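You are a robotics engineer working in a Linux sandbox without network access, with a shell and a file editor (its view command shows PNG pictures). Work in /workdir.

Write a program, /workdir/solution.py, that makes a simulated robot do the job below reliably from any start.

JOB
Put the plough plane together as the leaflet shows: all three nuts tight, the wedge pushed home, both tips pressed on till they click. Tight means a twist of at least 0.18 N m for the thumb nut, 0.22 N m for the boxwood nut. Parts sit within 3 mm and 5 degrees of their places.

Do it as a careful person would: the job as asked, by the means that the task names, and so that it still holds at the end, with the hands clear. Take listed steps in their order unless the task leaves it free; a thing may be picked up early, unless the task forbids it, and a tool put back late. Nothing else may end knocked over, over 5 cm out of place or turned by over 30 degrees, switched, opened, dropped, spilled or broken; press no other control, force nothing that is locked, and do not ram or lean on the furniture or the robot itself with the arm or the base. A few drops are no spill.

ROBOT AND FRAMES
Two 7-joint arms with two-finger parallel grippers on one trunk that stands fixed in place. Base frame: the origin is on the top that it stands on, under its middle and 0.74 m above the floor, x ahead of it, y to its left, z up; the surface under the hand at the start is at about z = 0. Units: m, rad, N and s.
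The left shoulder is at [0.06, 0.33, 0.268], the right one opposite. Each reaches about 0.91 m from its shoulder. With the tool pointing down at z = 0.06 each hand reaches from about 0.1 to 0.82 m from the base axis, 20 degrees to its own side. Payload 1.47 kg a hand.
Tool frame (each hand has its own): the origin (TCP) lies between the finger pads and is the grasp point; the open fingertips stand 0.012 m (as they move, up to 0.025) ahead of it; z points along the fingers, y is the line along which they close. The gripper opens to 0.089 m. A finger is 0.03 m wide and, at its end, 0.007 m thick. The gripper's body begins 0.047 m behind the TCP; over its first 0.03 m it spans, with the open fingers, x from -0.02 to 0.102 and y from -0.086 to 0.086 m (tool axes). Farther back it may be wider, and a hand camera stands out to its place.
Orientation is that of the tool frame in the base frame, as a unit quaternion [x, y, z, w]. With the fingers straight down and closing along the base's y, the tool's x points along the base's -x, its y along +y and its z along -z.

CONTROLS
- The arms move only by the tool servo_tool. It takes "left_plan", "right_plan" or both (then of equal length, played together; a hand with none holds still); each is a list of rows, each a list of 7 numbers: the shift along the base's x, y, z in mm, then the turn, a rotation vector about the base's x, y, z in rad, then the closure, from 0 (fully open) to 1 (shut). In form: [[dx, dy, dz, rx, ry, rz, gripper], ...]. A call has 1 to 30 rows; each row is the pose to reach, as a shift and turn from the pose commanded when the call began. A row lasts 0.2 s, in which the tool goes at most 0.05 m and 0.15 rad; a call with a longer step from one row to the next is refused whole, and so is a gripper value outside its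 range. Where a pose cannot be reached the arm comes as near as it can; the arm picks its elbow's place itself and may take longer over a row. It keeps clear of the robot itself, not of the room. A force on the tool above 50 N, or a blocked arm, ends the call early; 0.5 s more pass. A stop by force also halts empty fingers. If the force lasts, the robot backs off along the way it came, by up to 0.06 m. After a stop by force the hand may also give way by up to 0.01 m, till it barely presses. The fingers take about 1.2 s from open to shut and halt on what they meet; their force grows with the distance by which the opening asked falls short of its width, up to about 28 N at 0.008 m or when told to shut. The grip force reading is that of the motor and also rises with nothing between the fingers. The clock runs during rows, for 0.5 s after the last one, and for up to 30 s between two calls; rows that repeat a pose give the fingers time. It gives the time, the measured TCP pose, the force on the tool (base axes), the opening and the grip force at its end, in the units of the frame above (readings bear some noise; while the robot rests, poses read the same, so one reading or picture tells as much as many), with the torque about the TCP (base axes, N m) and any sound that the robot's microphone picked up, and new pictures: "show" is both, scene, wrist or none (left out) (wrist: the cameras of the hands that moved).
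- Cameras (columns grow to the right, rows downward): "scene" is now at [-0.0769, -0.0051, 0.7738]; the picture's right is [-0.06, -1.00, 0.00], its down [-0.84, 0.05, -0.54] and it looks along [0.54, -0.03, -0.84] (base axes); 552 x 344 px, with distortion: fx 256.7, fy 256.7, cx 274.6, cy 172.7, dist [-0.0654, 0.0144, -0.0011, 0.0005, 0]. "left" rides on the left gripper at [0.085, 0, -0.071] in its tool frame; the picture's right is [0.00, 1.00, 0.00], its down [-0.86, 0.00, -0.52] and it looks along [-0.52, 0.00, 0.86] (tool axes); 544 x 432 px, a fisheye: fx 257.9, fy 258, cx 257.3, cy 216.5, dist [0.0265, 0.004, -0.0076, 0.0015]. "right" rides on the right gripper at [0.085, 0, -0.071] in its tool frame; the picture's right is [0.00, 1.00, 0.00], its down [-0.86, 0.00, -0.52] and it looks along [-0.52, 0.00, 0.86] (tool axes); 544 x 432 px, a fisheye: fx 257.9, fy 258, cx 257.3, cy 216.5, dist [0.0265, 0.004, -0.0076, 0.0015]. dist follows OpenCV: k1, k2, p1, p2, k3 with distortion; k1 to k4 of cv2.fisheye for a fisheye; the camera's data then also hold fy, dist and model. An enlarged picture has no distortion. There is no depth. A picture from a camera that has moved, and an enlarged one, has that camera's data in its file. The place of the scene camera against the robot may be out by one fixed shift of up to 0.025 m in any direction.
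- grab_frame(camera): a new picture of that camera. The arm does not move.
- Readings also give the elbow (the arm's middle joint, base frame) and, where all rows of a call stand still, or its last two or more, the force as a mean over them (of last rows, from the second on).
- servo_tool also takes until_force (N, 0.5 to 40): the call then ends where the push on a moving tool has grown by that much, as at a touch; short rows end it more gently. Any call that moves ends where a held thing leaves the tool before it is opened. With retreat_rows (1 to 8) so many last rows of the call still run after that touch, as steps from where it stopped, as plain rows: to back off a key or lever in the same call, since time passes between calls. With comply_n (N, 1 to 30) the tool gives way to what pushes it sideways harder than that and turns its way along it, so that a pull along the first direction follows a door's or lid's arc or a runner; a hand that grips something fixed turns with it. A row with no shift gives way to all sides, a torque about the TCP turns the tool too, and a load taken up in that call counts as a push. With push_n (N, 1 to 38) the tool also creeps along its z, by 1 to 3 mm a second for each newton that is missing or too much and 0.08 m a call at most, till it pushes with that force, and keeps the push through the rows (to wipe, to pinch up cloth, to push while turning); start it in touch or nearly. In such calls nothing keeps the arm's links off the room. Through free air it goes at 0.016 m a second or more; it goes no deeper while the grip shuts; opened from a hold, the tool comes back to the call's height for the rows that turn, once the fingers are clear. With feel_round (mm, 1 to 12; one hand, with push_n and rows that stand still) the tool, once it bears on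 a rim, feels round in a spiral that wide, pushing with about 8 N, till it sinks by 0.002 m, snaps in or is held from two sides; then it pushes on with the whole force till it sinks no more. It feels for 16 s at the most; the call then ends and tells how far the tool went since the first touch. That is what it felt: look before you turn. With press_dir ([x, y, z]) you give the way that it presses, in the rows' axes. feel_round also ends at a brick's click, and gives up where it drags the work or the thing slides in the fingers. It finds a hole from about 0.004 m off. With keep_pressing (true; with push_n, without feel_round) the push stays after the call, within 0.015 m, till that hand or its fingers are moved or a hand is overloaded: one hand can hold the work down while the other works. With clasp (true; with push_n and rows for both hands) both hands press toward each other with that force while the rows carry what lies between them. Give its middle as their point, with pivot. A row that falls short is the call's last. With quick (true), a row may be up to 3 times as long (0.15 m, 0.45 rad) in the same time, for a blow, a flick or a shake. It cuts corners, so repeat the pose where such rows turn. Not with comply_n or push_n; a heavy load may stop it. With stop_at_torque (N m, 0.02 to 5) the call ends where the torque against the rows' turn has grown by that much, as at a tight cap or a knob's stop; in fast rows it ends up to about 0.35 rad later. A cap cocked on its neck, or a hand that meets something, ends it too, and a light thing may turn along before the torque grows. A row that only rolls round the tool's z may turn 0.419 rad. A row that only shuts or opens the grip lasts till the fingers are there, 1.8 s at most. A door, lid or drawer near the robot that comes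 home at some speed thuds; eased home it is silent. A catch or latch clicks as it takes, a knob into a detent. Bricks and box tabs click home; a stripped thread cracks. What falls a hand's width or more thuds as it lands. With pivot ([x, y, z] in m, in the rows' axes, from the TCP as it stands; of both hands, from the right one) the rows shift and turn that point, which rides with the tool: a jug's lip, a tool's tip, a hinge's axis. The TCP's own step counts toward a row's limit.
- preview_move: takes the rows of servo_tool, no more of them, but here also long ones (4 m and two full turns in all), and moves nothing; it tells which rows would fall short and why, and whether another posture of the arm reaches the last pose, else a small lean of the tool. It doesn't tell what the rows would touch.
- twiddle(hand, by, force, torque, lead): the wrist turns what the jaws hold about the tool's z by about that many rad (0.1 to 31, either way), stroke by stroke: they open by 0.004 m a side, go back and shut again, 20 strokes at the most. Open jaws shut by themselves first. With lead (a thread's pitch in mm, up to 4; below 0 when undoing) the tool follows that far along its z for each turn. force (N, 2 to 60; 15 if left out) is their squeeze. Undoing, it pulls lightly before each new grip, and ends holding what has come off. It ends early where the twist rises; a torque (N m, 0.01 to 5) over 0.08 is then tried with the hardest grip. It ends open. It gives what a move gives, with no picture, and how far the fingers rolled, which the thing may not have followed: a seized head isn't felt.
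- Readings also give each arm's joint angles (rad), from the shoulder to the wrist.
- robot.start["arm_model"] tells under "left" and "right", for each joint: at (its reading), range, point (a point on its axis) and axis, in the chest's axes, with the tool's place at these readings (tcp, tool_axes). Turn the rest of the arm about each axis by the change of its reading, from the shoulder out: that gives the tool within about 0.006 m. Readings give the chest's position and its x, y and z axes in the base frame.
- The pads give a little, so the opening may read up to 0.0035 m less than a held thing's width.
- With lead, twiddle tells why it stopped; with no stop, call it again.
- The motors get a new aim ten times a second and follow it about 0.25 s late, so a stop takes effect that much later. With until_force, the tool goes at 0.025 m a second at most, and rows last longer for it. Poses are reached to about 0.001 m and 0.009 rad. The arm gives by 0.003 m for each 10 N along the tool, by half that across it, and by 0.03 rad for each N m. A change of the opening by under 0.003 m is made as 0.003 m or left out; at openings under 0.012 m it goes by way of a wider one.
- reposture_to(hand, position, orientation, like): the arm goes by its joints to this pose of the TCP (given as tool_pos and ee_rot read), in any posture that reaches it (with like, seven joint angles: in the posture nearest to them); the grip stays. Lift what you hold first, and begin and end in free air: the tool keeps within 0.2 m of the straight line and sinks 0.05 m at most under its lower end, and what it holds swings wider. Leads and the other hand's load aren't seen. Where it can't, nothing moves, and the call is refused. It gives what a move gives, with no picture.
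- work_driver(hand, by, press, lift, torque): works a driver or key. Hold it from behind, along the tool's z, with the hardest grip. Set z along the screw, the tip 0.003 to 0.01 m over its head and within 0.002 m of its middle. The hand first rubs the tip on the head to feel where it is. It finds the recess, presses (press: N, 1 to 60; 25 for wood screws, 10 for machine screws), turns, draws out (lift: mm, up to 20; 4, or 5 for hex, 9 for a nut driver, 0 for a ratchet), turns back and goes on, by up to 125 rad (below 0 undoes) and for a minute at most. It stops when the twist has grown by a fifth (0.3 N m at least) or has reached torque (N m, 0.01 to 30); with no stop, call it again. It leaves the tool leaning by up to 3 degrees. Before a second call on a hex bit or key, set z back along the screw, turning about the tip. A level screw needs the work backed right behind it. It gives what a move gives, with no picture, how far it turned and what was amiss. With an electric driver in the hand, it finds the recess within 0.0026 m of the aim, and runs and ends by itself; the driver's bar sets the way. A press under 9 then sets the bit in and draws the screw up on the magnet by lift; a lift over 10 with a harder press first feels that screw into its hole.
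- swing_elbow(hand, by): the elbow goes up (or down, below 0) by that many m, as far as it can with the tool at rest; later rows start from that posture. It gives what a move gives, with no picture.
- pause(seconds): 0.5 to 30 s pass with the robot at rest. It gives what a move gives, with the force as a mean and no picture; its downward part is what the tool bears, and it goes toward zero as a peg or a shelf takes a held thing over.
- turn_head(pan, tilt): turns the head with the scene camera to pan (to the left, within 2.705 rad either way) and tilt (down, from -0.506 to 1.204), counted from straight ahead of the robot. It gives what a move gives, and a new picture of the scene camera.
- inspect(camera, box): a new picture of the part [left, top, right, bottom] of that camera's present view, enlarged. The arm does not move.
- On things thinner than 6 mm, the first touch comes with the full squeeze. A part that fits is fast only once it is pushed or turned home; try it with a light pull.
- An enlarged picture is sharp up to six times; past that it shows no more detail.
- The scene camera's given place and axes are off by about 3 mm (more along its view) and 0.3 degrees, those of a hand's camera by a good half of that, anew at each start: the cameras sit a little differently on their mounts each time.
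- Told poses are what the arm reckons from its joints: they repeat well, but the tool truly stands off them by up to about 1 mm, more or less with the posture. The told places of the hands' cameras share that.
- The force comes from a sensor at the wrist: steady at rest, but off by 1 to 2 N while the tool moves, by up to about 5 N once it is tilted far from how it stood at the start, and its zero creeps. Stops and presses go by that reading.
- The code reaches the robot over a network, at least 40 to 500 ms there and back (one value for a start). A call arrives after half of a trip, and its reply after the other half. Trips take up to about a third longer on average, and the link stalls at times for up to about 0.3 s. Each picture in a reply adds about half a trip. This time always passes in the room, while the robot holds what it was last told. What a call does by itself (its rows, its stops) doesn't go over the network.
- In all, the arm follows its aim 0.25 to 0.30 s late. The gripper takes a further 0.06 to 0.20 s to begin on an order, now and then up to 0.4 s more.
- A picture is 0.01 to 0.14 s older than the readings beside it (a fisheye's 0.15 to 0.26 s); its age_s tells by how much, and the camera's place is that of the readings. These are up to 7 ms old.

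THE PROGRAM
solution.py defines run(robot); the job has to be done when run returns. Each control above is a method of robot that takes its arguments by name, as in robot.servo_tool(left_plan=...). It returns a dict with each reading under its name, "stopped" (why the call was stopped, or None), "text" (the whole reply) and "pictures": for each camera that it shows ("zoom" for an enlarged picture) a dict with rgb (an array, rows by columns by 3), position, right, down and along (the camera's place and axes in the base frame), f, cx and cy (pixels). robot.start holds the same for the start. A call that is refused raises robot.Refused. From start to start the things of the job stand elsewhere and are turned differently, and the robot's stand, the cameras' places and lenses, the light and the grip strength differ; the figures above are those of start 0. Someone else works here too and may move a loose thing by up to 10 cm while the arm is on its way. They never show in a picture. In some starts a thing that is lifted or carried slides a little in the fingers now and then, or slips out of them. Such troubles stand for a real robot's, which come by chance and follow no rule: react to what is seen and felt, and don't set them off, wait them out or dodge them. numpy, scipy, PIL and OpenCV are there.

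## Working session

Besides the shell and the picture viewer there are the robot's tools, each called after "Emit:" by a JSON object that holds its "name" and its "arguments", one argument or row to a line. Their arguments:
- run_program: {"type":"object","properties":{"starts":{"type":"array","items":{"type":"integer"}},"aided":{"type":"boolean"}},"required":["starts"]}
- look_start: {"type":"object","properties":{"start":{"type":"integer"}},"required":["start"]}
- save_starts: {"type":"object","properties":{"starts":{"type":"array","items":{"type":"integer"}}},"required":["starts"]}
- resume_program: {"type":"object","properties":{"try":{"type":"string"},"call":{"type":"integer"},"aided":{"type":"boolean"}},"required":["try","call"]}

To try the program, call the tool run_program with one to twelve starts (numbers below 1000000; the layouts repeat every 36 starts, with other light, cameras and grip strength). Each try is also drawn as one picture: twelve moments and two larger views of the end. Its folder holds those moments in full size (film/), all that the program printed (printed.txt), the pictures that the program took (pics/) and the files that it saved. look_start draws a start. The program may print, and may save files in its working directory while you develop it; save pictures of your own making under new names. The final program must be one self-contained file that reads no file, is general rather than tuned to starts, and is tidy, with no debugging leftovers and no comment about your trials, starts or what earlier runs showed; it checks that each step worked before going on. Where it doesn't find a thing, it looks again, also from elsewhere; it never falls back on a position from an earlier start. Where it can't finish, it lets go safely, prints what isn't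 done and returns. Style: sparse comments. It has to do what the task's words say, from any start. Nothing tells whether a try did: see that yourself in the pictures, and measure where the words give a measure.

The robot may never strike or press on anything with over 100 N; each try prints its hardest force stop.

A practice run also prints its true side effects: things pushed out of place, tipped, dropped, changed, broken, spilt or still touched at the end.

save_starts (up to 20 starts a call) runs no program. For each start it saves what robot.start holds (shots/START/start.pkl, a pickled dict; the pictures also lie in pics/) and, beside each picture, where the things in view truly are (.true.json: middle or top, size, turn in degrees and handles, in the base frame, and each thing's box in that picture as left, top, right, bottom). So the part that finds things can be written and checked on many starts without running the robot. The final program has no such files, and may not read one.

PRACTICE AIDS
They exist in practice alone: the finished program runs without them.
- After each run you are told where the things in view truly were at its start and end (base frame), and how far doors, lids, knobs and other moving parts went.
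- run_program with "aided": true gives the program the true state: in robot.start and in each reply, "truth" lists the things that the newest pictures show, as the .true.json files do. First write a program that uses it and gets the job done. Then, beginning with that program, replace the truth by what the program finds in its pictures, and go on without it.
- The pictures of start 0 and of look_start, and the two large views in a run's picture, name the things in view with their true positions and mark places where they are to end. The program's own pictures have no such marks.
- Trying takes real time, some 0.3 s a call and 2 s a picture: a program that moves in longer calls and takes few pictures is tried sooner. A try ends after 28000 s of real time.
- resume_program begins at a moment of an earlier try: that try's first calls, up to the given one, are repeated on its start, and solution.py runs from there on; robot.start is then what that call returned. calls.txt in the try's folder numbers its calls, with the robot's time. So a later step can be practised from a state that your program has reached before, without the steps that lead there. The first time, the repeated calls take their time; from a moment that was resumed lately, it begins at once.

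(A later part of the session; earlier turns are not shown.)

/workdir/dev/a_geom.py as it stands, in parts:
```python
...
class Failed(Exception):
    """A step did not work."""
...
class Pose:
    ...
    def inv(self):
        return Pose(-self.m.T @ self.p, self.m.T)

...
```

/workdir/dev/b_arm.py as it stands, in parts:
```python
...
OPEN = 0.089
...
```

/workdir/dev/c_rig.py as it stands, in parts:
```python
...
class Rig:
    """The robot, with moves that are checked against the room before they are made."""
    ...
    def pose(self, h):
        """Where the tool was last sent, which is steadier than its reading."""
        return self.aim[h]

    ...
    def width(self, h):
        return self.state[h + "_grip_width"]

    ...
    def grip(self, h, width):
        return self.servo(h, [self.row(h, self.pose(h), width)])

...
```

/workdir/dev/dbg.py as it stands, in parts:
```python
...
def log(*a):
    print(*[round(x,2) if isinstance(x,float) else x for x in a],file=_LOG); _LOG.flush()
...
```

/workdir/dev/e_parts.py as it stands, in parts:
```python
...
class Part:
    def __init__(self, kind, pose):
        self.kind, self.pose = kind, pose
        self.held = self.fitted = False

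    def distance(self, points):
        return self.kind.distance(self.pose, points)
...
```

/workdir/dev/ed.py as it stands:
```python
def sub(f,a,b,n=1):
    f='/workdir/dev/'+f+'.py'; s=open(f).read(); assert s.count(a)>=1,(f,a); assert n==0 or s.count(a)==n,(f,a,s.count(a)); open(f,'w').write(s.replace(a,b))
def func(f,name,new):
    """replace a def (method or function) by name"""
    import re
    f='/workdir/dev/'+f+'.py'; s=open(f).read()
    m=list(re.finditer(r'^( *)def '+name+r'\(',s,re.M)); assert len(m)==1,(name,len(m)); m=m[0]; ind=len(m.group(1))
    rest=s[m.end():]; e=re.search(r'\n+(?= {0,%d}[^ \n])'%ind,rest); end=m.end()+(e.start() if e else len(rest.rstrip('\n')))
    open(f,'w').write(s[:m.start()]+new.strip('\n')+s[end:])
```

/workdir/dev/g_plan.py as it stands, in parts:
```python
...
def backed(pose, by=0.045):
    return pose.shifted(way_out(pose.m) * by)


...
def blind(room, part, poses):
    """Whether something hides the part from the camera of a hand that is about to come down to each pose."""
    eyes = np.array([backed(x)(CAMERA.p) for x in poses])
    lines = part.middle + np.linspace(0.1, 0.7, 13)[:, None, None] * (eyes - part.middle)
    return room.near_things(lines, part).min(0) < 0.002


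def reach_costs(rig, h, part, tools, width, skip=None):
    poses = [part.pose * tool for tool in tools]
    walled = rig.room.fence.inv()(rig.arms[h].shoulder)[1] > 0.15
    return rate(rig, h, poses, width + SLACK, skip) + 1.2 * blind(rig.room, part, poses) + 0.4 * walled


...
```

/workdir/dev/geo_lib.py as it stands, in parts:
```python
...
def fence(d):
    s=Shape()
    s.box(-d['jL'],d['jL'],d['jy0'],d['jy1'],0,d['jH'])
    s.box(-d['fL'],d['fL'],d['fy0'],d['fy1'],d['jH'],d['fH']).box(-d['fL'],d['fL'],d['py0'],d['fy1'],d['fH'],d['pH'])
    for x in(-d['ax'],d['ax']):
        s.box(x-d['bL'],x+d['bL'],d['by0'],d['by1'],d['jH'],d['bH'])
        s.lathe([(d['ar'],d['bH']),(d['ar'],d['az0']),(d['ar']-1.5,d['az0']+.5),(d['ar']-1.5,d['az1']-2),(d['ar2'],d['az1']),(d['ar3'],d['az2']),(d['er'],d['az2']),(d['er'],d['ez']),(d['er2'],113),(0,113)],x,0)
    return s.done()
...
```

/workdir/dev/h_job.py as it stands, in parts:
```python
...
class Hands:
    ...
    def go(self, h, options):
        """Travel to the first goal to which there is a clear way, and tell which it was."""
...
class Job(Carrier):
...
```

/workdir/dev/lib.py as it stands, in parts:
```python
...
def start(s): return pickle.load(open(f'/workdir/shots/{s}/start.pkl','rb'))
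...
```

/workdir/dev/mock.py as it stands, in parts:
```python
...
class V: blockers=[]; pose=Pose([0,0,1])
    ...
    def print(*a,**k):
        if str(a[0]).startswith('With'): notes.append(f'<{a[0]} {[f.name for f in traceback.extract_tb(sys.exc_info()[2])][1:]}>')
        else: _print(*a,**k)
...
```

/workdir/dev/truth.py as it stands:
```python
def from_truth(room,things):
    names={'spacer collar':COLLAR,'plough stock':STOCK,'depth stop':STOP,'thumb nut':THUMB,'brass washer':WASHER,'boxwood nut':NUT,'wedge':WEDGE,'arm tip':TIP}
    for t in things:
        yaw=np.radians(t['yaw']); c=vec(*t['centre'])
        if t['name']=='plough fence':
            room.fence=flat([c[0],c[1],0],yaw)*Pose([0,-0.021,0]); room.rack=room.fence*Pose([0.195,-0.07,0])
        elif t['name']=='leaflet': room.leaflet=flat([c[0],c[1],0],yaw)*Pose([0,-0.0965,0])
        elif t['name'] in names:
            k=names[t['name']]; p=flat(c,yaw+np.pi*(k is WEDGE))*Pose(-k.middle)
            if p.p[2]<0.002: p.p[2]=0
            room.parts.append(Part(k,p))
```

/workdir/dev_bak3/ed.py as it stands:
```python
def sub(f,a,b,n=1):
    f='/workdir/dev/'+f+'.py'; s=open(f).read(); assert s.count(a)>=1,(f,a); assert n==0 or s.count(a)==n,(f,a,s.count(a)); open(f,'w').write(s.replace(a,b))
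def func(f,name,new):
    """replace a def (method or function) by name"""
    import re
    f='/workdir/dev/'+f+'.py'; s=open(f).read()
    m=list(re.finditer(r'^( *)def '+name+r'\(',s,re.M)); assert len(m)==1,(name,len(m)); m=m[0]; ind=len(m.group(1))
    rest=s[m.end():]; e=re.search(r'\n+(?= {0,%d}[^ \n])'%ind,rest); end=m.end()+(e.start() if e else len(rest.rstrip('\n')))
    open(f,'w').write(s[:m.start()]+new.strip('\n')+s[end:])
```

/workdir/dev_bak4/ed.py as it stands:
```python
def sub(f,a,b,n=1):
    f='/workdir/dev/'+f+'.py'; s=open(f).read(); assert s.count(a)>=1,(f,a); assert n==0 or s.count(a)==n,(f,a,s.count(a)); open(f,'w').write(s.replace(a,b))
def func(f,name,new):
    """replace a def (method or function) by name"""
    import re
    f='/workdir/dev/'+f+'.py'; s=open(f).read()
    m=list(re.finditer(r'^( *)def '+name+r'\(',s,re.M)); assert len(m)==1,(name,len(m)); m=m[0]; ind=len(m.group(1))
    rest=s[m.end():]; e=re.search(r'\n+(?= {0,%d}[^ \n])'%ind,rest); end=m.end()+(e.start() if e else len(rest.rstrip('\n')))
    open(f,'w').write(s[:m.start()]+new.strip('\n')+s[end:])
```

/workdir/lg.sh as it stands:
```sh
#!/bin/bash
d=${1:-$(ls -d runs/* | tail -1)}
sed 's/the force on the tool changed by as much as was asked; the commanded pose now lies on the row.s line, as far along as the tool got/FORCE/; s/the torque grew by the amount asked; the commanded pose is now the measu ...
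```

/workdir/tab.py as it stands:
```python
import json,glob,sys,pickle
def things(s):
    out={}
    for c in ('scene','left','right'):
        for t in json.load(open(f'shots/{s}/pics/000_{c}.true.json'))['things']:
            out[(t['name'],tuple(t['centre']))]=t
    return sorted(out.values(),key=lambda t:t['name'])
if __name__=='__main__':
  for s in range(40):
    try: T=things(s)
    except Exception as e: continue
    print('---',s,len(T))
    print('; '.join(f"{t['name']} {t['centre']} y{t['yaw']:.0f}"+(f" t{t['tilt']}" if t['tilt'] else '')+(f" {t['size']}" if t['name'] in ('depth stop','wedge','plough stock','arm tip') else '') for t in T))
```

```bash
cd /workdir && cat dev/lib.py dev/data.py; python3 dev/reg.py -v 65 | grep -i stop; python3 -c "
exec(open('tab.py').read())
for t in things(29): 
    if 'stop' in t['name'] or 'stock' in t['name']: print(t)
" 2>&1 | tail -3
```

```text
import sys,pickle,time,glob,json; sys.path.insert(0,'/workdir')
for f in PIECES if 'PIECES' in globals() else ('a_geom','b_arm','d_shape','e_parts'): exec(compile(''.join(l if '#DBG' not in l or f=='f_find' else '\n' for l in open(f'/workdir/dev/{f}.py')),f'/workdir/dev/{f}.py','exec'))
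from mont import mont
np.set_printoptions(precision=2,suppress=True,linewidth=200)
def draw(v,items,scale=1):
    im=v.rgb.copy() if scale==1 else cv2.resize(v.rgb,None,fx=scale,fy=scale,interpolation=cv2.INTER_CUBIC)
    for sh,po,*rest in items:
        o=Outline(v,sh,po,0.001,*rest)
        if len(o.uv)==0: continue
        for p,s in zip(o.uv,o.support()): cv2.circle(im,tuple(np.int32(((p+.5)*scale-.5)*16)),14,(0,255,0) if s else (255,0,0),-1,cv2.LINE_AA,4)
    return im
def start(s): return pickle.load(open(f'/workdir/shots/{s}/start.pkl','rb'))
def tool(st,h): return Pose(st[h+'_tool_pos'],Rotation.from_quat(st[h+'_ee_rot']).as_matrix())
def loadv(f,err=True):
    d=pickle.load(open(f,'rb')); d['rgb']=cv2.imdecode(d['rgb'],1); v=View(d); K={k.name:k for k in (COLLAR,STOCK,STOP,THUMB,WASHER,NUT,WEDGE,TIP)}
    if 'tool' in d:
        t=Pose(*d['tool'][:2]); t=t.shifted(v.pose.p-t(CAMERA.p)); v.tool=t
        if err: v.pose=v.pose.shifted(t.m@d['lens_error'])
        v.blockers=[(hand_shape(d['tool'][2]),t)]; v.width=d['tool'][2]
    v.parts=[(K[n],Pose(p,m),held,fitted) for n,p,m,held,fitted in d['parts']]; v.room=[None if x is None else Pose(*x) for x in d['room']]
    return v
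def note(*a): pass
exec(open('/workdir/dev/truth.py').read())
class R0:
    def __init__(s): s.parts=[]; s.fence=s.rack=s.leaflet=None
def dec(p): return dict(p,rgb=cv2.imdecode(p['rgb'],1))
def truth_room(T):
    seen={}
    for t in T: seen[(t['name'],tuple(t['centre']))]=t
    r=R0(); from_truth(r,list(seen.values())); r.T=list(seen.values()); return r
def surveys(pat='026_*'):
    for f in sorted(glob.glob(f'/workdir/runs/{pat}/survey.pkl')):
        d=pickle.load(open(f,'rb')); d['n']=int(f.split('start')[1].split('/')[0]); d['room']=truth_room(d['truth']); yield d
cand propped depth stop [ 0.44  0.02 -0.  ] 0.82 0.48
65 6 leaf 10 rack 0; collar 0.66 e0; stop 0.82 e14 !!! MISSING [] 35s
arm tip [0.398, -0.214, 0.009] y-27 [0.015, 0.015, 0.017]; arm tip [0.412, 0.041, 0.009] y-157 [0.015, 0.015, 0.017]; boxwood nut [0.273, -0.106, 0.008] y38; boxwood nut [0.246, 0.223, 0.008] y-9; brass washer [0.255, 0.035, 0.019] y-180; brass washer [0.2, 0.035, 0.019] y-180; depth stop [0.129, -0.066, 0.009] y-15 [0.044, 0.048, 0.018]; leaflet [0.398, -0.366, 0.133] y-178; plough fence [0.45, -0.056, 0.061] y-180; plough stock [0.58, 0.176, 0.02] y151 [0.2, 0.068, 0.04]; spacer collar [0.628, 0.023, 0.006] y-104; spacer collar [0.779, -0.185, 0.006] y-48; thumb nut [0.272, -0.203, 0.008] y148; wedge [0.798, 0.046, 0.006] y160 [0.094, 0.021, 0.011]
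{'name': 'depth stop', 'centre': [0.436, 0.027, 0.021], 'size': [0.044, 0.048, 0.018], 'yaw': -7.0, 'tilt': 0, 'foot_top_z': [0.012, 0.03], 'box': [342, 166, 378, 195]}
{'name': 'plough stock', 'centre': [0.749, -0.078, 0.02], 'size': [0.2, 0.068, 0.04], 'yaw': 32.0, 'tilt': 0, 'foot_top_z': [0.0, 0.04], 'box': [252, 272, 315, 334]}
```

```bash
cd /workdir && sed -n '/^def candidates/,$p' dev_bak4/f_find.py
```

```text
def candidates(chart, room, kind, count, rests, loose=False):
    """Poses at which a part of this kind may lie in one of these ways, each with its merit."""
    spots = chart.spots(cv2.erode(chart.tint[kind.colour].astype(np.uint8), np.ones((2, 2))), 0.012)
    spots = spots[room.far_things(spots) > 0.005]
    if not loose:
        spots = spots[room.near_things(spots + 0.003 * UP, table=False) > 0.004]
    out = []
    for pose in chart.scan(kind.shape, rests, spots, count, 0.004 if loose else 0.012):
        views = chart.facing(pose(kind.middle), kind.radius)
        pose, support = fit(views, kind.shape, pose, 3 * chart.cell, kind.spins(pose) * 3 * chart.cell / kind.radius,
                            0.004 * loose, 0.15 * loose, room.shapes(), whole=0.6)
        part, patch = Part(kind, pose), chart.cover([(kind.shape, pose)])
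        seen = (patch & chart.open).sum() / max(1, patch.sum())
        mistakes = sum(p.kind is kind and norm(p.middle - part.middle) < 0.01 for p in room.lost)
        if room.near_things(part.corners).min() > -0.005:
            doubts = loose * (1 + (kind is not STOP)) + part.fallen + max(0, mistakes - 1)
            support -= 0.7 * borrowed(views, kind.shape, pose, room.shapes())
            out.append(((support - 0.08 * doubts) * min(1.0, 0.4 + seen), kind, pose, chart))
    return out


def detect(views, middle, half, wanted, room, balls=()):
    """Add to the room the parts, at most so many of each kind, that these pictures show."""
    cells = {kind: {STOCK: 0.0025, TIP: 0.0007 if room.mislaid(TIP) else 0.0012}.get(kind, 0.0012) for kind in wanted}
    charts = {cell: Chart(views, middle, half, cell, room.shapes(RACK), balls) for cell in set(cells.values())}
    pool, found = [], []
    for kind, count in wanted.items():
        for rests in lies(kind, cells[kind], room.mislaid(kind)):
            pool += candidates(charts[cells[kind]], room, kind, 2 * count + 4, rests)
    for late in (False, True):
        for kind in wanted if late else ():
            if (kind is STOP or room.mislaid(kind)) and sum(p.kind is kind for p in found) < wanted[kind]:
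                pool += candidates(charts[cells[kind]], room, kind, 4, propped(kind), True)
        for merit, kind, pose, chart in sorted(pool, key=lambda c: -c[0] - 3 * c[1].radius):
            if merit < (0.5 if late else 0.62 if kind is not STOP else 9) or sum(p.kind is kind for p in found) >= wanted[kind]:
                continue
            patch = chart.cover([(kind.shape, pose)])
            share = chart.tint[kind.colour][patch].sum() / max((patch & chart.open).sum(), 0.5 * patch.sum(), 1)
            note('cand', kind.name, pose.p, round(merit, 2), round(share, 2))  #DBG
            if share > (0.18 if kind is TIP else 0.35):
                found.append(Part(kind, pose))
                found[-1].support = merit  #DBG
                for other in charts.values():
                    taken = cv2.dilate(other.cover([(kind.shape, pose)]).astype(np.uint8), np.ones((3, 3))) > 0
                    other.tint = {name: mask & ~taken for name, mask in other.tint.items()}
    room.parts += found
```

```bash
cd /workdir && timeout 560 python3 dev/mock.py -j2 0 1 2 8 9 10 17 24 29 35 3 5 2>&1 | tail -30
```

```text
0 t460 n189 j2 cpu30 (np.float64(0.015), 'wedge', 'right', 'take') r r r l r/4.2 r r0.3 r/5.2 l/5.2 Fr r l 
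1 t457 n184 j3 cpu22 (np.float64(0.015), 'thumb nut', 'left', 'take') r r r r l/4.2 r r0.3 l/5.2 Fr/5.2 r r0.3 r0.15 
2 t468 n189 j0 cpu27 (np.float64(0.014), 'boxwood nut', 'left', 'travel') l l Fl l-0.25 l/3.7 l l Fl/5.2 l/5.2 r r l 
8 t478 n193 j0 cpu38 (np.float64(0.014), 'boxwood nut', 'left', 'travel') r r r l Fr/4.2 r r0.3 r/5.2 Fr/5.2 r r0.3 r 
9 t457 n189 j0 cpu42 (np.float64(0.027), 'thumb nut', 'left', 'take') l l0.15 l l Fl/4.2 l l l/5.2 l/5.2 Fl l0.15 l 
10 t455 n183 j0 cpu33 (np.float64(0.016), 'arm tip', 'right', 'travel') l l l l l/4.2 l l l/5.2 Fl/5.2 r l l0.15 
17 t446 n180 j1 cpu32 (np.float64(0.026), 'stock', 'right', 'travel') r r r-0.25 Fr l/4.2 r r0.3 r/5.2 r/5.2 r r r0.3 
```

```bash
cd /workdir && cat /tmp/flip.py; cat build.py; cat lg2.sh
```

```text
def run(robot):
    job=Job(robot); job.find_fence(); job.search(); room=job.room
    plans=[[(THUMB,3.14),(COLLAR,1.57),(STOP,1.57),(STOCK,1.57)],[(NUT,3.14),(TIP,1.57),(WEDGE,1.57),(STOP,2.8)]]
    for kind,target in plans[int(room.fence.m[0,0]<0)]:
        seat=next(s for s in job.seats if s.kind is kind)
        def upset(downs):
            w=np.exp((downs@DIRECTIONS.T-1)/0.015); return w@np.abs(np.arccos(np.clip(-kind.toppled[:,2],-1,1))-target)/w.sum(-1)
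        kind.upset=upset
        angle=lambda p:np.arccos(np.clip(p.pose.m[2,2],-1,1))
        log('=========== upsetting',kind.name)
        for i in range(4):
            mine=[p for p in room.parts if p.kind is kind]
            if not mine: break
            part=max(mine,key=angle)
            log('=== now',np.degrees(angle(part)),part.pose.p)
            if abs(angle(part)-target)<.5: break
            try:
                job.take(part,lambda:[g for _,g in pinches(job.rig,part)]); job.shelve(kind)
            except Failed as e:
                log('FAILED',e,where())
                try: job.recover(seat,e)
                except Failed as e: log('FAILED',e,where())
        del kind.upset
        log('=========== righting',kind.name)
        for i in range(5):
            mine=[p for p in room.parts if p.kind is kind]
            if not mine: break
            part=max(mine,key=angle)
            log('=== now',np.degrees(angle(part)),part.pose.p)
            try:
                fallen=part.fallen
                job.take(part,lambda:job.shuffled(job.any_grasps(part),seat)); job.shelve(kind)
                if not fallen: break
            except Failed as e:
                log('FAILED',e,where())
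                try: job.recover(seat,e)
                except Failed as e: log('FAILED',e,where())
    job.withdraw(job.seats[0])
"""python3 build.py [final] [resume=path] [stop=i]"""
import sys,os,re
a=dict(x.split('=') if '=' in x else (x,1) for x in sys.argv[1:])
P=[p for p in('a_geom','b_arm','d_shape','e_parts','c_rig','f_find','g_plan','h_job') if os.path.exists(f'dev/{p}.py')]
src=''.join(open(f'dev/{p}.py').read() for p in P)
if 'final' in a:
    src=''.join(l for l in src.splitlines(True) if '#DBG' not in l)
else:
    src+=f"\nRESUME={os.path.abspath(a['resume']) if 'resume' in a else None!r}\nSTOP_AT={a.get('stop')}\nONLY=[{a.get('only','')}]\n"+open('dev/dbg.py').read()+open('dev/truth.py').read()
    if 'resume' in a:
        import pickle; print('resume at call',pickle.load(open(a['resume'],'rb'))['n'])
    if 'extra' in a: src+=open(a['extra']).read()
compile(src,'solution.py','exec'); open('solution.py','w').write(src)
#!/bin/bash
# compact log: lg2.sh run [from-call] [lines]
./lg.sh $1 | awk -v n=${2:-0} '/^  #/{c=substr($1,2)+0} c>=n' | sed 's/ r[0-9]* servo//; s/ T\[[^]]*\]//; s/stopped in row \([0-9]*\) ([a-z]* hand)/st\1/; s/until_force/uf/; s/ g[0-9.]*//; s/^  #/#/; s/  */ /g' | cut -c1-${C:-170} | head -${3:-40}
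```

```bash
cd /workdir && time timeout 200 python3 dev/mock.py 24 2>&1 | tail -30; cat dev/mock.py | tail -45
```

```text
24 t454 n182 j1 cpu22 (np.float64(0.014), 'boxwood nut', 'right', 'travel') l r l r r/4.2 r r r/5.2 r/5.2 l r r0.3 
def _gap(s,seat): seat.part.pose=seat.place; return -0.002
Job.gap=_gap
Job.sight=lambda s,seat:(seat.place,1.0)
def why(rig,h,goal,then):
    arm,here,q0=rig.arms[h],rig.pose(h),rig.joints(h)
    print('  here',here.p,q0,'goal',goal.p,'yaw',round(heading(goal.m[:,0]),2),'tilt',round(goal.tilt,2),'now',rig.clearance(h,q0))
    sequel=[x for a,b in zip([goal,*then],then) for x in steps(a,b,0.03)]
    c=lambda q: None if q is None else round(float(rig.clearance(h,q).min()),3)
    for hs in(.05,.14,.22):
        r=rig.climb(h,here,q0)[hs]; f=rig.climb(h,goal,arm.postures([goal])[0][0])[hs]; start,end=r[-1],f[-1]; first=r and rig.trace(h,q0,r); print('  ',hs,start.p,end.p,'rise',r and c(first),'fall',bool(f))
        if first is None or not f: continue
        for sw in(0,.45,-.45,.9):
            q1,ok=arm.postures([end],sw)
            if ok[0]:
                sweep=np.linspace(first[-1],q1[0],60); print('     sw',sw,q1[0],'way',round(rig.way_clearance(h,*arm.forward(sweep)).min(),3),'sweep',c(sweep),'fall',c(rig.trace(h,q1,f[::-1]+[goal]+sequel)))
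_go=Job.go
def go(self,h,options):
    if '-w' in sys.argv and options and not any(self.rig.plan(h,*o) for o in options[:8]): why(self.rig,h,*options[0])
    return _go(self,h,options)
Job.go=go
_print=print
for n in [int(x) for x in sys.argv[1:] if x[0]!='-']:
    m=Mock(n); job=m.job=Job(m); T=things(n if n%36 else 36) ; T=things(n)+([{'name':'arm tip','centre':[.63,.105,.009],'yaw':0}] if n==0 else []); from_truth(job.room,T); t=time.time(); notes=m.notes
    if JIT:
        rng=np.random.default_rng(JIT[0]*100+n)
        for p in job.room.parts:
            if p.kind is WASHER or p.pose.p[2]>0: continue
            for k in range(20):
                x=flat(p.pose.p+level(rng.uniform(0,7))*rng.uniform(.03,.1),p.pose.yaw+rng.uniform(-.7,.7)); c=x(p.kind.corners)
                if job.room.near_things(c,p,False).min()>.008 and job.room.far_things(c).min()>.015 and min(norm(x.p-job.rig.arms[h].shoulder*[1,1,0]) for h in HANDS)>.17 and norm(x.p)<.88: p.pose=x; break
    for h in HANDS: m.set(h,m.st[h+'_joint angles']); job.rig.aim[h]=job.rig.reading(h)
    f0=job.shelve
    job.shelve=lambda kind:(notes.append('F'+kind.name[:2]*(kind.name!=m.step)),f0(kind))
    def print(*a,**k):
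        if str(a[0]).startswith('With'): notes.append(f'<{a[0]} {[f.name for f in traceback.extract_tb(sys.exc_info()[2])][1:]}>')
        else: _print(*a,**k)
    try:
        m.step='park'; job.park(opposite(job.free_hand)); job.park(job.free_hand)
        for seat in job.seats:
            m.step=seat.kind.name
            if VERB: print(seat.kind.name)
            job.fill(seat); notes.append(job.grasp.hand[0]+(f'{job.grasp.stance[1]}' if job.grasp.stance and job.grasp.stance[1] else '')+(f'/{seat.sweep:.1f}' if seat.sweep else '')+' ')
        m.step='end'; job.withdraw(job.seats[0])
    except Failed as e: notes.append(f'FAIL {m.step}: {e}')
    _print(n,f't{m.t:.0f} n{m.n} j{getattr(m,"jumps",0)} cpu{time.time()-t:.0f}',m.worst,''.join(dict.fromkeys(notes) if 'FAIL' in notes[-1] else notes)[:700].replace('np.float64',''),flush=True)
real	0m22.985s
user	0m22.664s
sys	0m0.425s
```

```bash
cd /workdir && timeout -s INT 120 python3 dev/mock.py -v -j2 24 2>&1 | tail -40 | cut -c1-220
```

```text
   servo ['tighten', 'regrip', 'roll'] right 15 [0.42 0.23 0.12] [ 0.66  0.87  0.56  1.18 -0.45  1.21 -2.45] 0.112
   servo ['tighten', 'pull_up', 'grip'] right 1 [0.42 0.23 0.12] [ 0.66  0.87  0.56  1.18 -0.45  1.21 -2.45] 0.113
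   servo ['shift', 'move', 'follow'] right 1 [0.42 0.23 0.12] [ 0.66  0.87  0.56  1.18 -0.45  1.21 -2.45] 0.113
   servo ['tighten', 'pull_up', 'roll'] right 11 [0.42 0.23 0.12] [ 0.72  0.85  0.45  1.19 -0.36  1.19 -1.86] 0.113
   servo ['fill', 'tighten', 'grip'] right 1 [0.42 0.23 0.12] [ 0.72  0.85  0.45  1.19 -0.36  1.19 -1.86] 0.113
   servo ['shift', 'move', 'follow'] right 2 [0.42 0.23 0.16] [ 0.73  0.81  0.46  1.12 -0.35  1.28 -1.87] 0.126
boxwood nut
   servo ['go', 'travel', 'follow'] right 18 [0.28 0.03 0.22] [ 0.7  -0.16  0.31  2.23  0.06  1.06 -0.04] 0.098
   servo ['go', 'travel', 'follow'] right 1 [0.28 0.03 0.22] [ 0.7  -0.16  0.31  2.23  0.06  1.06 -0.04] 0.162
Traceback (most recent call last):
  File "/workdir/dev/mock.py", line 93, in <module>
    job.fill(seat); notes.append(job.grasp.hand[0]+(f'{job.grasp.stance[1]}' if job.grasp.stance and job.grasp.stance[1] else '')+(f'/{seat.sweep:.1f}' if seat.sweep else '')+' ')
    ~~~~~~~~^^^^^^
  File "/workdir/dev/h_job.py", line 763, in fill
    self.pick(seat)
    ~~~~~~~~~^^^^^^
  File "/workdir/dev/h_job.py", line 411, in pick
    return self.take(part, lambda: self.shuffled(self.direct_grasps(part, seat), seat))
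           ~~~~~~~~~^^^^^^^^^^^^^^^^^^^^^^^^^^^^^^^^^^^^^^^^^^^^^^^^^^^^^^^^^^^^^^^^^^^
  File "/workdir/dev/h_job.py", line 235, in take
    grasp = options[self.go(h, [(backed(part.pose * g.tool), [part.pose * g.tool]) for g in options])]
                    ~~~~~~~^^^^^^^^^^^^^^^^^^^^^^^^^^^^^^^^^^^^^^^^^^^^^^^^^^^^^^^^^^^^^^^^^^^^^^^^^^
  File "/workdir/dev/mock.py", line 70, in go
    return _go(self,h,options)
  File "/workdir/dev/h_job.py", line 67, in go
    legs = rig.plan(h, goal, then)
  File "/workdir/dev/c_rig.py", line 289, in plan
    trace = self.trace(h, q0, path + sequel)
  File "/workdir/dev/c_rig.py", line 218, in trace
    new, miss = arm.solve(q, x.p, x.m[None], steps=5)
                ~~~~~~~~~^^^^^^^^^^^^^^^^^^^^^^^^^^^^
  File "/workdir/dev/b_arm.py", line 82, in solve
    miss = np.c_[p - here, 0.3 * turn]
           ~~~~~^^^^^^^^^^^^^^^^^^^^^^
KeyboardInterrupt
```

```bash
cd /workdir && timeout -s INT 300 python3 dev/mock.py -w -j2 24 2>&1 | head -40 | cut -c1-220; cat dev/b_arm.py | sed -n 1,128p
```

```text
  here [0.42 0.23 0.16] [ 0.73  0.81  0.46  1.12 -0.35  1.28 -1.87] goal [0.05 0.15 0.07] yaw 2.15 tilt 0.0 now [0.13]
   0.05 [0.42 0.23 0.16] [0.05 0.15 0.07] rise 0.126 fall True
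     sw 0 [ 1.6   0.28  0.    2.18 -0.    0.68 -0.55] way 0.023 sweep -0.059 fall -0.001
     sw 0.45 [ 1.15  0.31  0.45  2.18 -0.21  0.7  -0.4 ] way 0.024 sweep -0.052 fall -0.001
     sw -0.45 [ 2.04  0.31 -0.45  2.18  0.21  0.7  -0.7 ] way 0.022 sweep -0.072 fall -0.001
     sw 0.9 [ 0.72  0.44  0.9   2.16 -0.5   0.76 -0.19] way 0.024 sweep -0.042 fall -0.001
   0.14 [0.42 0.23 0.18] [0.03 0.12 0.17] rise 0.125 fall True
     sw 0 [ 1.63  0.01  0.    2.2  -0.    0.93 -0.51] way 0.045 sweep -0.086 fall -0.001
     sw 0.45 [ 1.18  0.01  0.45  2.2  -0.01  0.93 -0.51] way 0.046 sweep -0.079 fall -0.001
     sw -0.45 [ 2.08  0.01 -0.45  2.2   0.01  0.93 -0.52] way 0.044 sweep -0.074 fall -0.001
     sw 0.9 [ 0.73  0.02  0.9   2.2  -0.02  0.93 -0.5 ] way 0.046 sweep -0.051 fall -0.001
   0.22 [0.42 0.23 0.26] [0.03 0.11 0.25] rise 0.125 fall True
     sw 0 [ 1.63 -0.12  0.    2.1  -0.    1.16 -0.51] way 0.123 sweep -0.091 fall -0.001
     sw 0.45 [ 1.16 -0.13  0.45  2.1   0.06  1.16 -0.56] way 0.123 sweep -0.067 fall -0.001
     sw -0.45 [ 2.11 -0.13 -0.45  2.1  -0.06  1.16 -0.46] way 0.123 sweep -0.088 fall -0.001
     sw 0.9 [ 0.67 -0.2   0.9   2.1   0.17  1.17 -0.65] way 0.123 sweep -0.027 fall -0.001
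  here [0.28 0.03 0.22] [ 0.7  -0.16  0.31  2.23  0.06  1.06 -0.04] goal [0.05 0.15 0.07] yaw 1.88 tilt 0.0 now [0.16]
   0.05 [0.28 0.03 0.22] [0.05 0.15 0.07] rise 0.162 fall True
     sw 0 [ 1.6   0.28  0.    2.18 -0.    0.68 -0.29] way 0.033 sweep -0.01 fall -0.001
     sw 0.45 [ 1.15  0.31  0.45  2.18 -0.21  0.7  -0.14] way 0.033 sweep -0.004 fall -0.001
     sw -0.45 [ 2.04  0.31 -0.45  2.18  0.21  0.7  -0.44] way 0.033 sweep -0.005 fall -0.001
     sw 0.9 [ 0.72  0.44  0.9   2.16 -0.5   0.76  0.07] way 0.033 sweep -0.003 fall -0.001
   0.14 [0.28 0.03 0.22] [0.03 0.12 0.17] rise 0.162 fall True
     sw 0 [ 1.63  0.01  0.    2.2  -0.    0.93 -0.25] way 0.125 sweep -0.016 fall -0.001
     sw 0.45 [ 1.18  0.01  0.45  2.2  -0.01  0.93 -0.25] way 0.124 sweep -0.016 fall -0.001
     sw -0.45 [ 2.08  0.01 -0.45  2.2   0.01  0.93 -0.26] way 0.125 sweep -0.016 fall -0.001
     sw 0.9 [ 0.73  0.02  0.9   2.2  -0.02  0.93 -0.24] way 0.122 sweep -0.015 fall -0.001
   0.22 [0.28 0.03 0.24] [0.03 0.11 0.25] rise 0.162 fall True
     sw 0 [ 1.63 -0.12  0.    2.1  -0.    1.16 -0.51] way 0.147 sweep -0.009 fall -0.001
     sw 0.45 [ 1.16 -0.13  0.45  2.1   0.06  1.16 -0.56] way 0.147 sweep -0.009 fall -0.001
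     sw -0.45 [ 2.11 -0.13 -0.45  2.1  -0.06  1.16 -0.46] way 0.148 sweep -0.009 fall -0.001
     sw 0.9 [ 0.67 -0.2   0.9   2.1   0.17  1.17 -0.65] way 0.148 sweep -0.009 fall -0.001
  here [0.28 0.03 0.22] [ 0.7  -0.16  0.31  2.23  0.06  1.06 -0.04] goal [0.05 0.15 0.07] yaw 1.88 tilt 0.0 now [0.16]
   0.05 [0.28 0.03 0.22] [0.05 0.15 0.07] rise 0.162 fall True
     sw 0 [ 1.6   0.28  0.    2.18 -0.    0.68 -0.29] way 0.033 sweep -0.01 fall -0.001
     sw 0.45 [ 1.15  0.31  0.45  2.18 -0.21  0.7  -0.14] way 0.033 sweep -0.004 fall -0.001
     sw -0.45 [ 2.04  0.31 -0.45  2.18  0.21  0.7  -0.44] way 0.033 sweep -0.005 fall -0.001
     sw 0.9 [ 0.72  0.44  0.9   2.16 -0.5   0.76  0.07] way 0.033 sweep -0.003 fall -0.001
   0.14 [0.28 0.03 0.22] [0.03 0.12 0.17] rise 0.162 fall True
     sw 0 [ 1.63  0.01  0.    2.2  -0.    0.93 -0.25] way 0.125 sweep -0.016 fall -0.001


# ---------------------------------------------------------------- the robot's body and the room

OPEN = 0.089
CAMERA = Pose([0.08504, 0, -0.07027], [[0, -0.8559, -0.5172], [1, 0, 0], [0, -0.5172, 0.8559]])


def finger_reach(width):
    """How far the fingertips stand ahead of the TCP at this opening."""
    side = 0.0355 - (OPEN - width) / 2
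    return np.sqrt(0.055 ** 2 - side ** 2) - 0.030


def hand_balls(width):
    """The gripper as rows of x, y, z, radius in the tool frame."""
    tip, half = finger_reach(width), width / 2
    groups = [(grid([-.012, -.004, .004, .012], [-half - .0035, half + .0035], tip - vec(.003, .010, .019, .03)), .0038),
              (grid([-.0045, .0045], [-half - .009, half + .009], tip - vec(.017, .027)), .0052),
              (grid([-.008, .008], [-half - .011, half + .011], tip - vec(.042, .052)), .0095),
              (grid([0], [-half - .022, half + .022], [tip - .062]), .020),
              (grid([-.009, .009], [-half - .031, half + .031], [tip - .066]), .012),
              (grid([-.012, .012], [-.024, 0, .024], [-.061]), .014),
              (grid([0], [-.04, .04], [-.08]), .026),
              (grid([0], [-.02, .02], [-.085, -.12]), .038),
              (grid([-.045, .05], [0], [-.095]), .022),
              (grid([.087], [0], [-.082]), .024)]
    return np.vstack([np.c_[p, np.full(len(p), r)] for p, r in groups])


class Arm:
    """Kinematics of one arm, for many postures at once."""

    def __init__(self, model, chest, side):
        self.at = np.array(model["at"])
        self.low, self.high = np.array(model["range"]).T
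        self.points = np.array(model["point"]) + chest
        self.axes = unit(model["axis"])
        self.cross = np.array([np.cross(a, np.eye(3)).T for a in self.axes])
        self.tool = Pose(np.array(model["tcp"]) + chest, Rotation.from_matrix(np.array(model["tool_axes"]).T).as_matrix())
        self.side = side
        self.shoulder, top, elbow, wrist, flange = self.points[[1, 2, 3, 4, 6]]
        out = self.axes * side
        upper = unit(top - self.shoulder)
        fore = self.axes[4] * np.sign(self.axes[4] @ (wrist - elbow))
        knee = wrist - fore * (fore @ (wrist - elbow))
        z = self.tool.m[:, 2]
        s = self.shoulder
        balls = [(0, s - .22 * UP, .07), (0, s - .14 * UP, .055), (0, s - .07 * UP, .06), (1, s, .062),
                 (2, s - .08 * out[1], .06), (2, s - .05 * out[1] + .09 * upper, .06), (2, s + .17 * upper, .052),
                 (3, s + .22 * upper + .03 * out[3], .052), (3, elbow + .075 * out[3], .055), (4, elbow, .055),
                 (4, knee, .055), (4, knee + .07 * fore, .05), (4, knee + .14 * fore, .048),
                 (5, knee + .2 * fore + .015 * out[5], .046), (5, knee + .27 * fore + .045 * out[5], .04),
                 (5, wrist + .04 * out[5], .048), (6, wrist, .048), (6, flange - .10 * z, .052),
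                 (6, flange - .05 * z, .045), (6, flange, .043)]
        self.links = [b[0] for b in balls]
        self.centres = np.array([b[1] for b in balls])
        self.radii = np.array([b[2] for b in balls])

    def frames(self, q):
        a = np.atleast_2d(q) - self.at
        k = self.cross
        turns = np.eye(3) + np.sin(a)[..., None, None] * k + (1 - np.cos(a))[..., None, None] * (k @ k)
        shifts = self.points - np.einsum("njab,jb->nja", turns, self.points)
        m, t = [np.tile(np.eye(3), (len(a), 1, 1))], [np.zeros((len(a), 3))]
        for j in range(7):
            t.append(t[-1] + np.einsum("nab,nb->na", m[-1], shifts[:, j]))
            m.append(m[-1] @ turns[:, j])
        return np.stack(m, 1), np.stack(t, 1)

    def forward(self, q):
        m, t = self.frames(q)
        return m[:, 7] @ self.tool.p + t[:, 7], m[:, 7] @ self.tool.m

    def solve(self, q, p, m, steps=25, hold=()):
        """Least-change inverse kinematics, as the servo does it; the joints in `hold` stay."""
        q = np.array(np.atleast_2d(q), float)
        for step in range(steps + 1):
            fm, ft = self.frames(q)
            here = fm[:, 7] @ self.tool.p + ft[:, 7]
            turn = Rotation.from_matrix(m @ (fm[:, 7] @ self.tool.m).transpose(0, 2, 1)).as_rotvec()
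            miss = np.c_[p - here, 0.3 * turn]
            if step == steps or norm(miss).max() < 2e-4:
                return q, norm(miss)
            axes = np.einsum("njab,jb->nja", fm[:, :7], self.axes)
            origins = np.einsum("njab,jb->nja", fm[:, :7], self.points) + ft[:, :7]
            jac = np.concatenate([np.cross(axes, here[:, None] - origins), 0.3 * axes], 2)
            jac[:, list(hold)] = 0
            dq = (jac @ np.linalg.solve(jac.transpose(0, 2, 1) @ jac + 1e-4 * np.eye(6), miss[..., None]))[..., 0]
            q += dq / np.maximum(1, np.abs(dq).max(1, keepdims=True) / 0.4)

    def postures(self, poses, swivel=0.0):
        """Elbow-up postures for these poses, and which of them are sound."""
        p, m = stacked(poses)
        d = p - 0.2 * m[:, :, 2] - self.shoulder
        bearing = np.arctan2(d[:, 1], d[:, 0])
        q = np.tile(vec(0, 0.2, 0, 2.0, 0, 1.0, 0), (len(p), 1))
        q[:, 0] = -self.side * bearing - 0.8 * swivel
        q[:, 2] = swivel
        q[:, 6] = -self.side * wrap(bearing - np.arctan2(m[:, 1, 0] + m[:, 0, 1], m[:, 0, 0] - m[:, 1, 1]))
        q, miss = self.solve(q, p, m, hold=[2])
        q[:, 6] = wrap(q[:, 6])
        return q, (miss < 1e-3) & self.within(q)

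    def within(self, q):
        return ((q > self.low + 0.06) & (q < self.high - 0.06)).all(-1) & (q[..., 3] > 0.62)

    def balls(self, q):
        m, t = self.frames(q)
        return np.einsum("nkab,kb->nka", m[:, self.links], self.centres) + t[:, self.links]


def box_distance(points, pose, low, high):
    d = pose.inv()(points)
    d = np.maximum(np.array(low) - d, d - np.array(high))
    return norm(np.maximum(d, 0)) + np.minimum(d.max(-1), 0)


def rod_distance(points, a, b, radius):
    a, b = np.array(a, float), np.array(b, float)
    t = np.clip((points - a) @ (b - a) / ((b - a) @ (b - a)), 0, 1)
    return norm(points - a - t[..., None] * (b - a)) - radius


def drum_distance(points, centre, radius, height):
    d = points - centre
    d = np.stack([norm(d[..., :2]) - radius, d[..., 2] - height], -1)
    return norm(np.maximum(d, 0)) + np.minimum(d.max(-1), 0)
```

```bash
cd /workdir && python3 - <<'E'
exec(open('/workdir/dev/ed.py').read())
sub('e_parts',"        self.held = self.fitted = False\n","        self.held = self.fitted = False\n        self.balks = Counter()\n")
sub('g_plan',"+ 1.2 * blind(rig.room, part, poses) + 0.4 * walled","+ 1.2 * blind(rig.room, part, poses) + 0.4 * walled + 1.2 * part.balks[h]")
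sub('h_job',"""            grasp = options[self.go(h, [(backed(part.pose * g.tool), [part.pose * g.tool]) for g in options])]
""","""            try:
                grasp = options[self.go(h, [(backed(part.pose * g.tool), [part.pose * g.tool]) for g in options])]
            except Awkward:
                part.balks[h] += 1
                raise
""")
E
sed -n 1,50p dev/a_geom.py
```

```text
from functools import cached_property
from itertools import product

import cv2
import numpy as np
from scipy import ndimage
from scipy.spatial.transform import Rotation

HANDS = ("left", "right")
UP = np.array([0.0, 0.0, 1.0])
MM = 0.001
ROUND = np.arange(24) * np.pi / 12


class Failed(Exception):
    """A step did not work."""


class Missing(Failed):
    """A part is not where it was thought to be."""

    def __init__(self, part, what):
        super().__init__(f"the {part.kind.name} {what}")
        self.part = part


class Awkward(Failed):
    """The hand cannot go on with the hold that it has."""


class Hopeless(Failed):
    """There is no point in trying again."""


# ---------------------------------------------------------------- geometry

def vec(*values):
    return np.array(values, float)


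def norm(v):
    return np.linalg.norm(v, axis=-1)


def unit(v):
    v = np.asarray(v, float)
    return v / np.maximum(norm(v), 1e-12)[..., None]


def rot(v):
```

```bash
cd /workdir && cat > /tmp/drop.py <<'E'

_follow0,_bring0=Rig.follow,Job.bring
_PLAN={}
def _follow(self,h,poses,**o):
    f=getattr(self,'drop_at',None)
    if f is None: return _follow0(self,h,poses,**o)
    self.drop_at=None
    _follow0(self,h,poses[:max(2,int(len(poses)*f+.5))],**o)
    log('DROP at',self.pose(h).p,'fence frame',self.room.fence.inv()(self.pose(h).p))
    print('DROP at fence frame',self.room.fence.inv()(self.pose(h).p))
    self.grip(h,min(OPEN,self.width(h)+.012)); self.grip(h,0)
    raise Failed('drop did not work')
def _bring(self,seat):
    if not _PLAN:
        r=np.random.default_rng(int(abs(self.rig.robot.start['pictures']['scene']['position'][0])*1e7))
        for i in r.choice(12,3,replace=False): _PLAN[int(i)]=r.uniform(.35,.9)
        print('PLAN',_PLAN)
    i=self.seats.index(seat)
    if _PLAN.get(i): self.rig.drop_at=_PLAN[i]; _PLAN[i]=None
    return _bring0(self,seat)
Rig.follow,Job.bring=_follow,_bring
E
(timeout 280 python3 dev/mock.py -j2 24 29 35 2>&1 | cut -c1-600) ; python3 build.py extra=/tmp/drop.py
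```

```text
Traceback (most recent call last):
  File "/workdir/dev/mock.py", line 74, in <module>
    m=Mock(n); job=m.job=Job(m); T=things(n if n%36 else 36) ; T=things(n)+([{'name':'arm tip','centre':[.63,.105,.009],'yaw':0}] if n==0 else []); from_truth(job.room,T); t=time.time(); notes=m.notes
                                                                                                                                                    ~~~~~~~~~~^^^^^^^^^^^^
  File "<string>", line 11, in from_truth
  File "/workdir/dev/e_parts.py", line 197, in __init__
    self.balks = Counter()
                 ^^^^^^^
NameError: name 'Counter' is not defined
```

```bash
cd /workdir && sed -i '1i from collections import Counter' dev/a_geom.py && (timeout 400 python3 dev/mock.py -j2 24 29 35 2>&1 | cut -c1-600) ; python3 build.py extra=/tmp/drop.py
```

```text
24 t463 n191 j1 cpu199 (np.float64(0.018), 'boxwood nut', 'left', 'travel') r l l r0.15 r/4.2 r r r/5.2 <With the boxwood nut: the right arm has no clear way. ['pick', 'take', 'go', 'go']><With the boxwood nut: the right arm has no clear way. ['pick', 'take', 'go', 'go']>Fl/5.2 l r r 
29 t468 n191 j0 cpu42 (np.float64(0.015), 'boxwood nut', 'left', 'take') l-0.25 l Fl l l/4.2 l l l/5.2 Fl/5.2 l l l 
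35 t452 n185 j2 cpu27 (np.float64(0.015), 'wedge', 'right', 'take') r r r r0.15 l/4.2 r r0.3 l/5.2 Fr/5.2 r r r 
```

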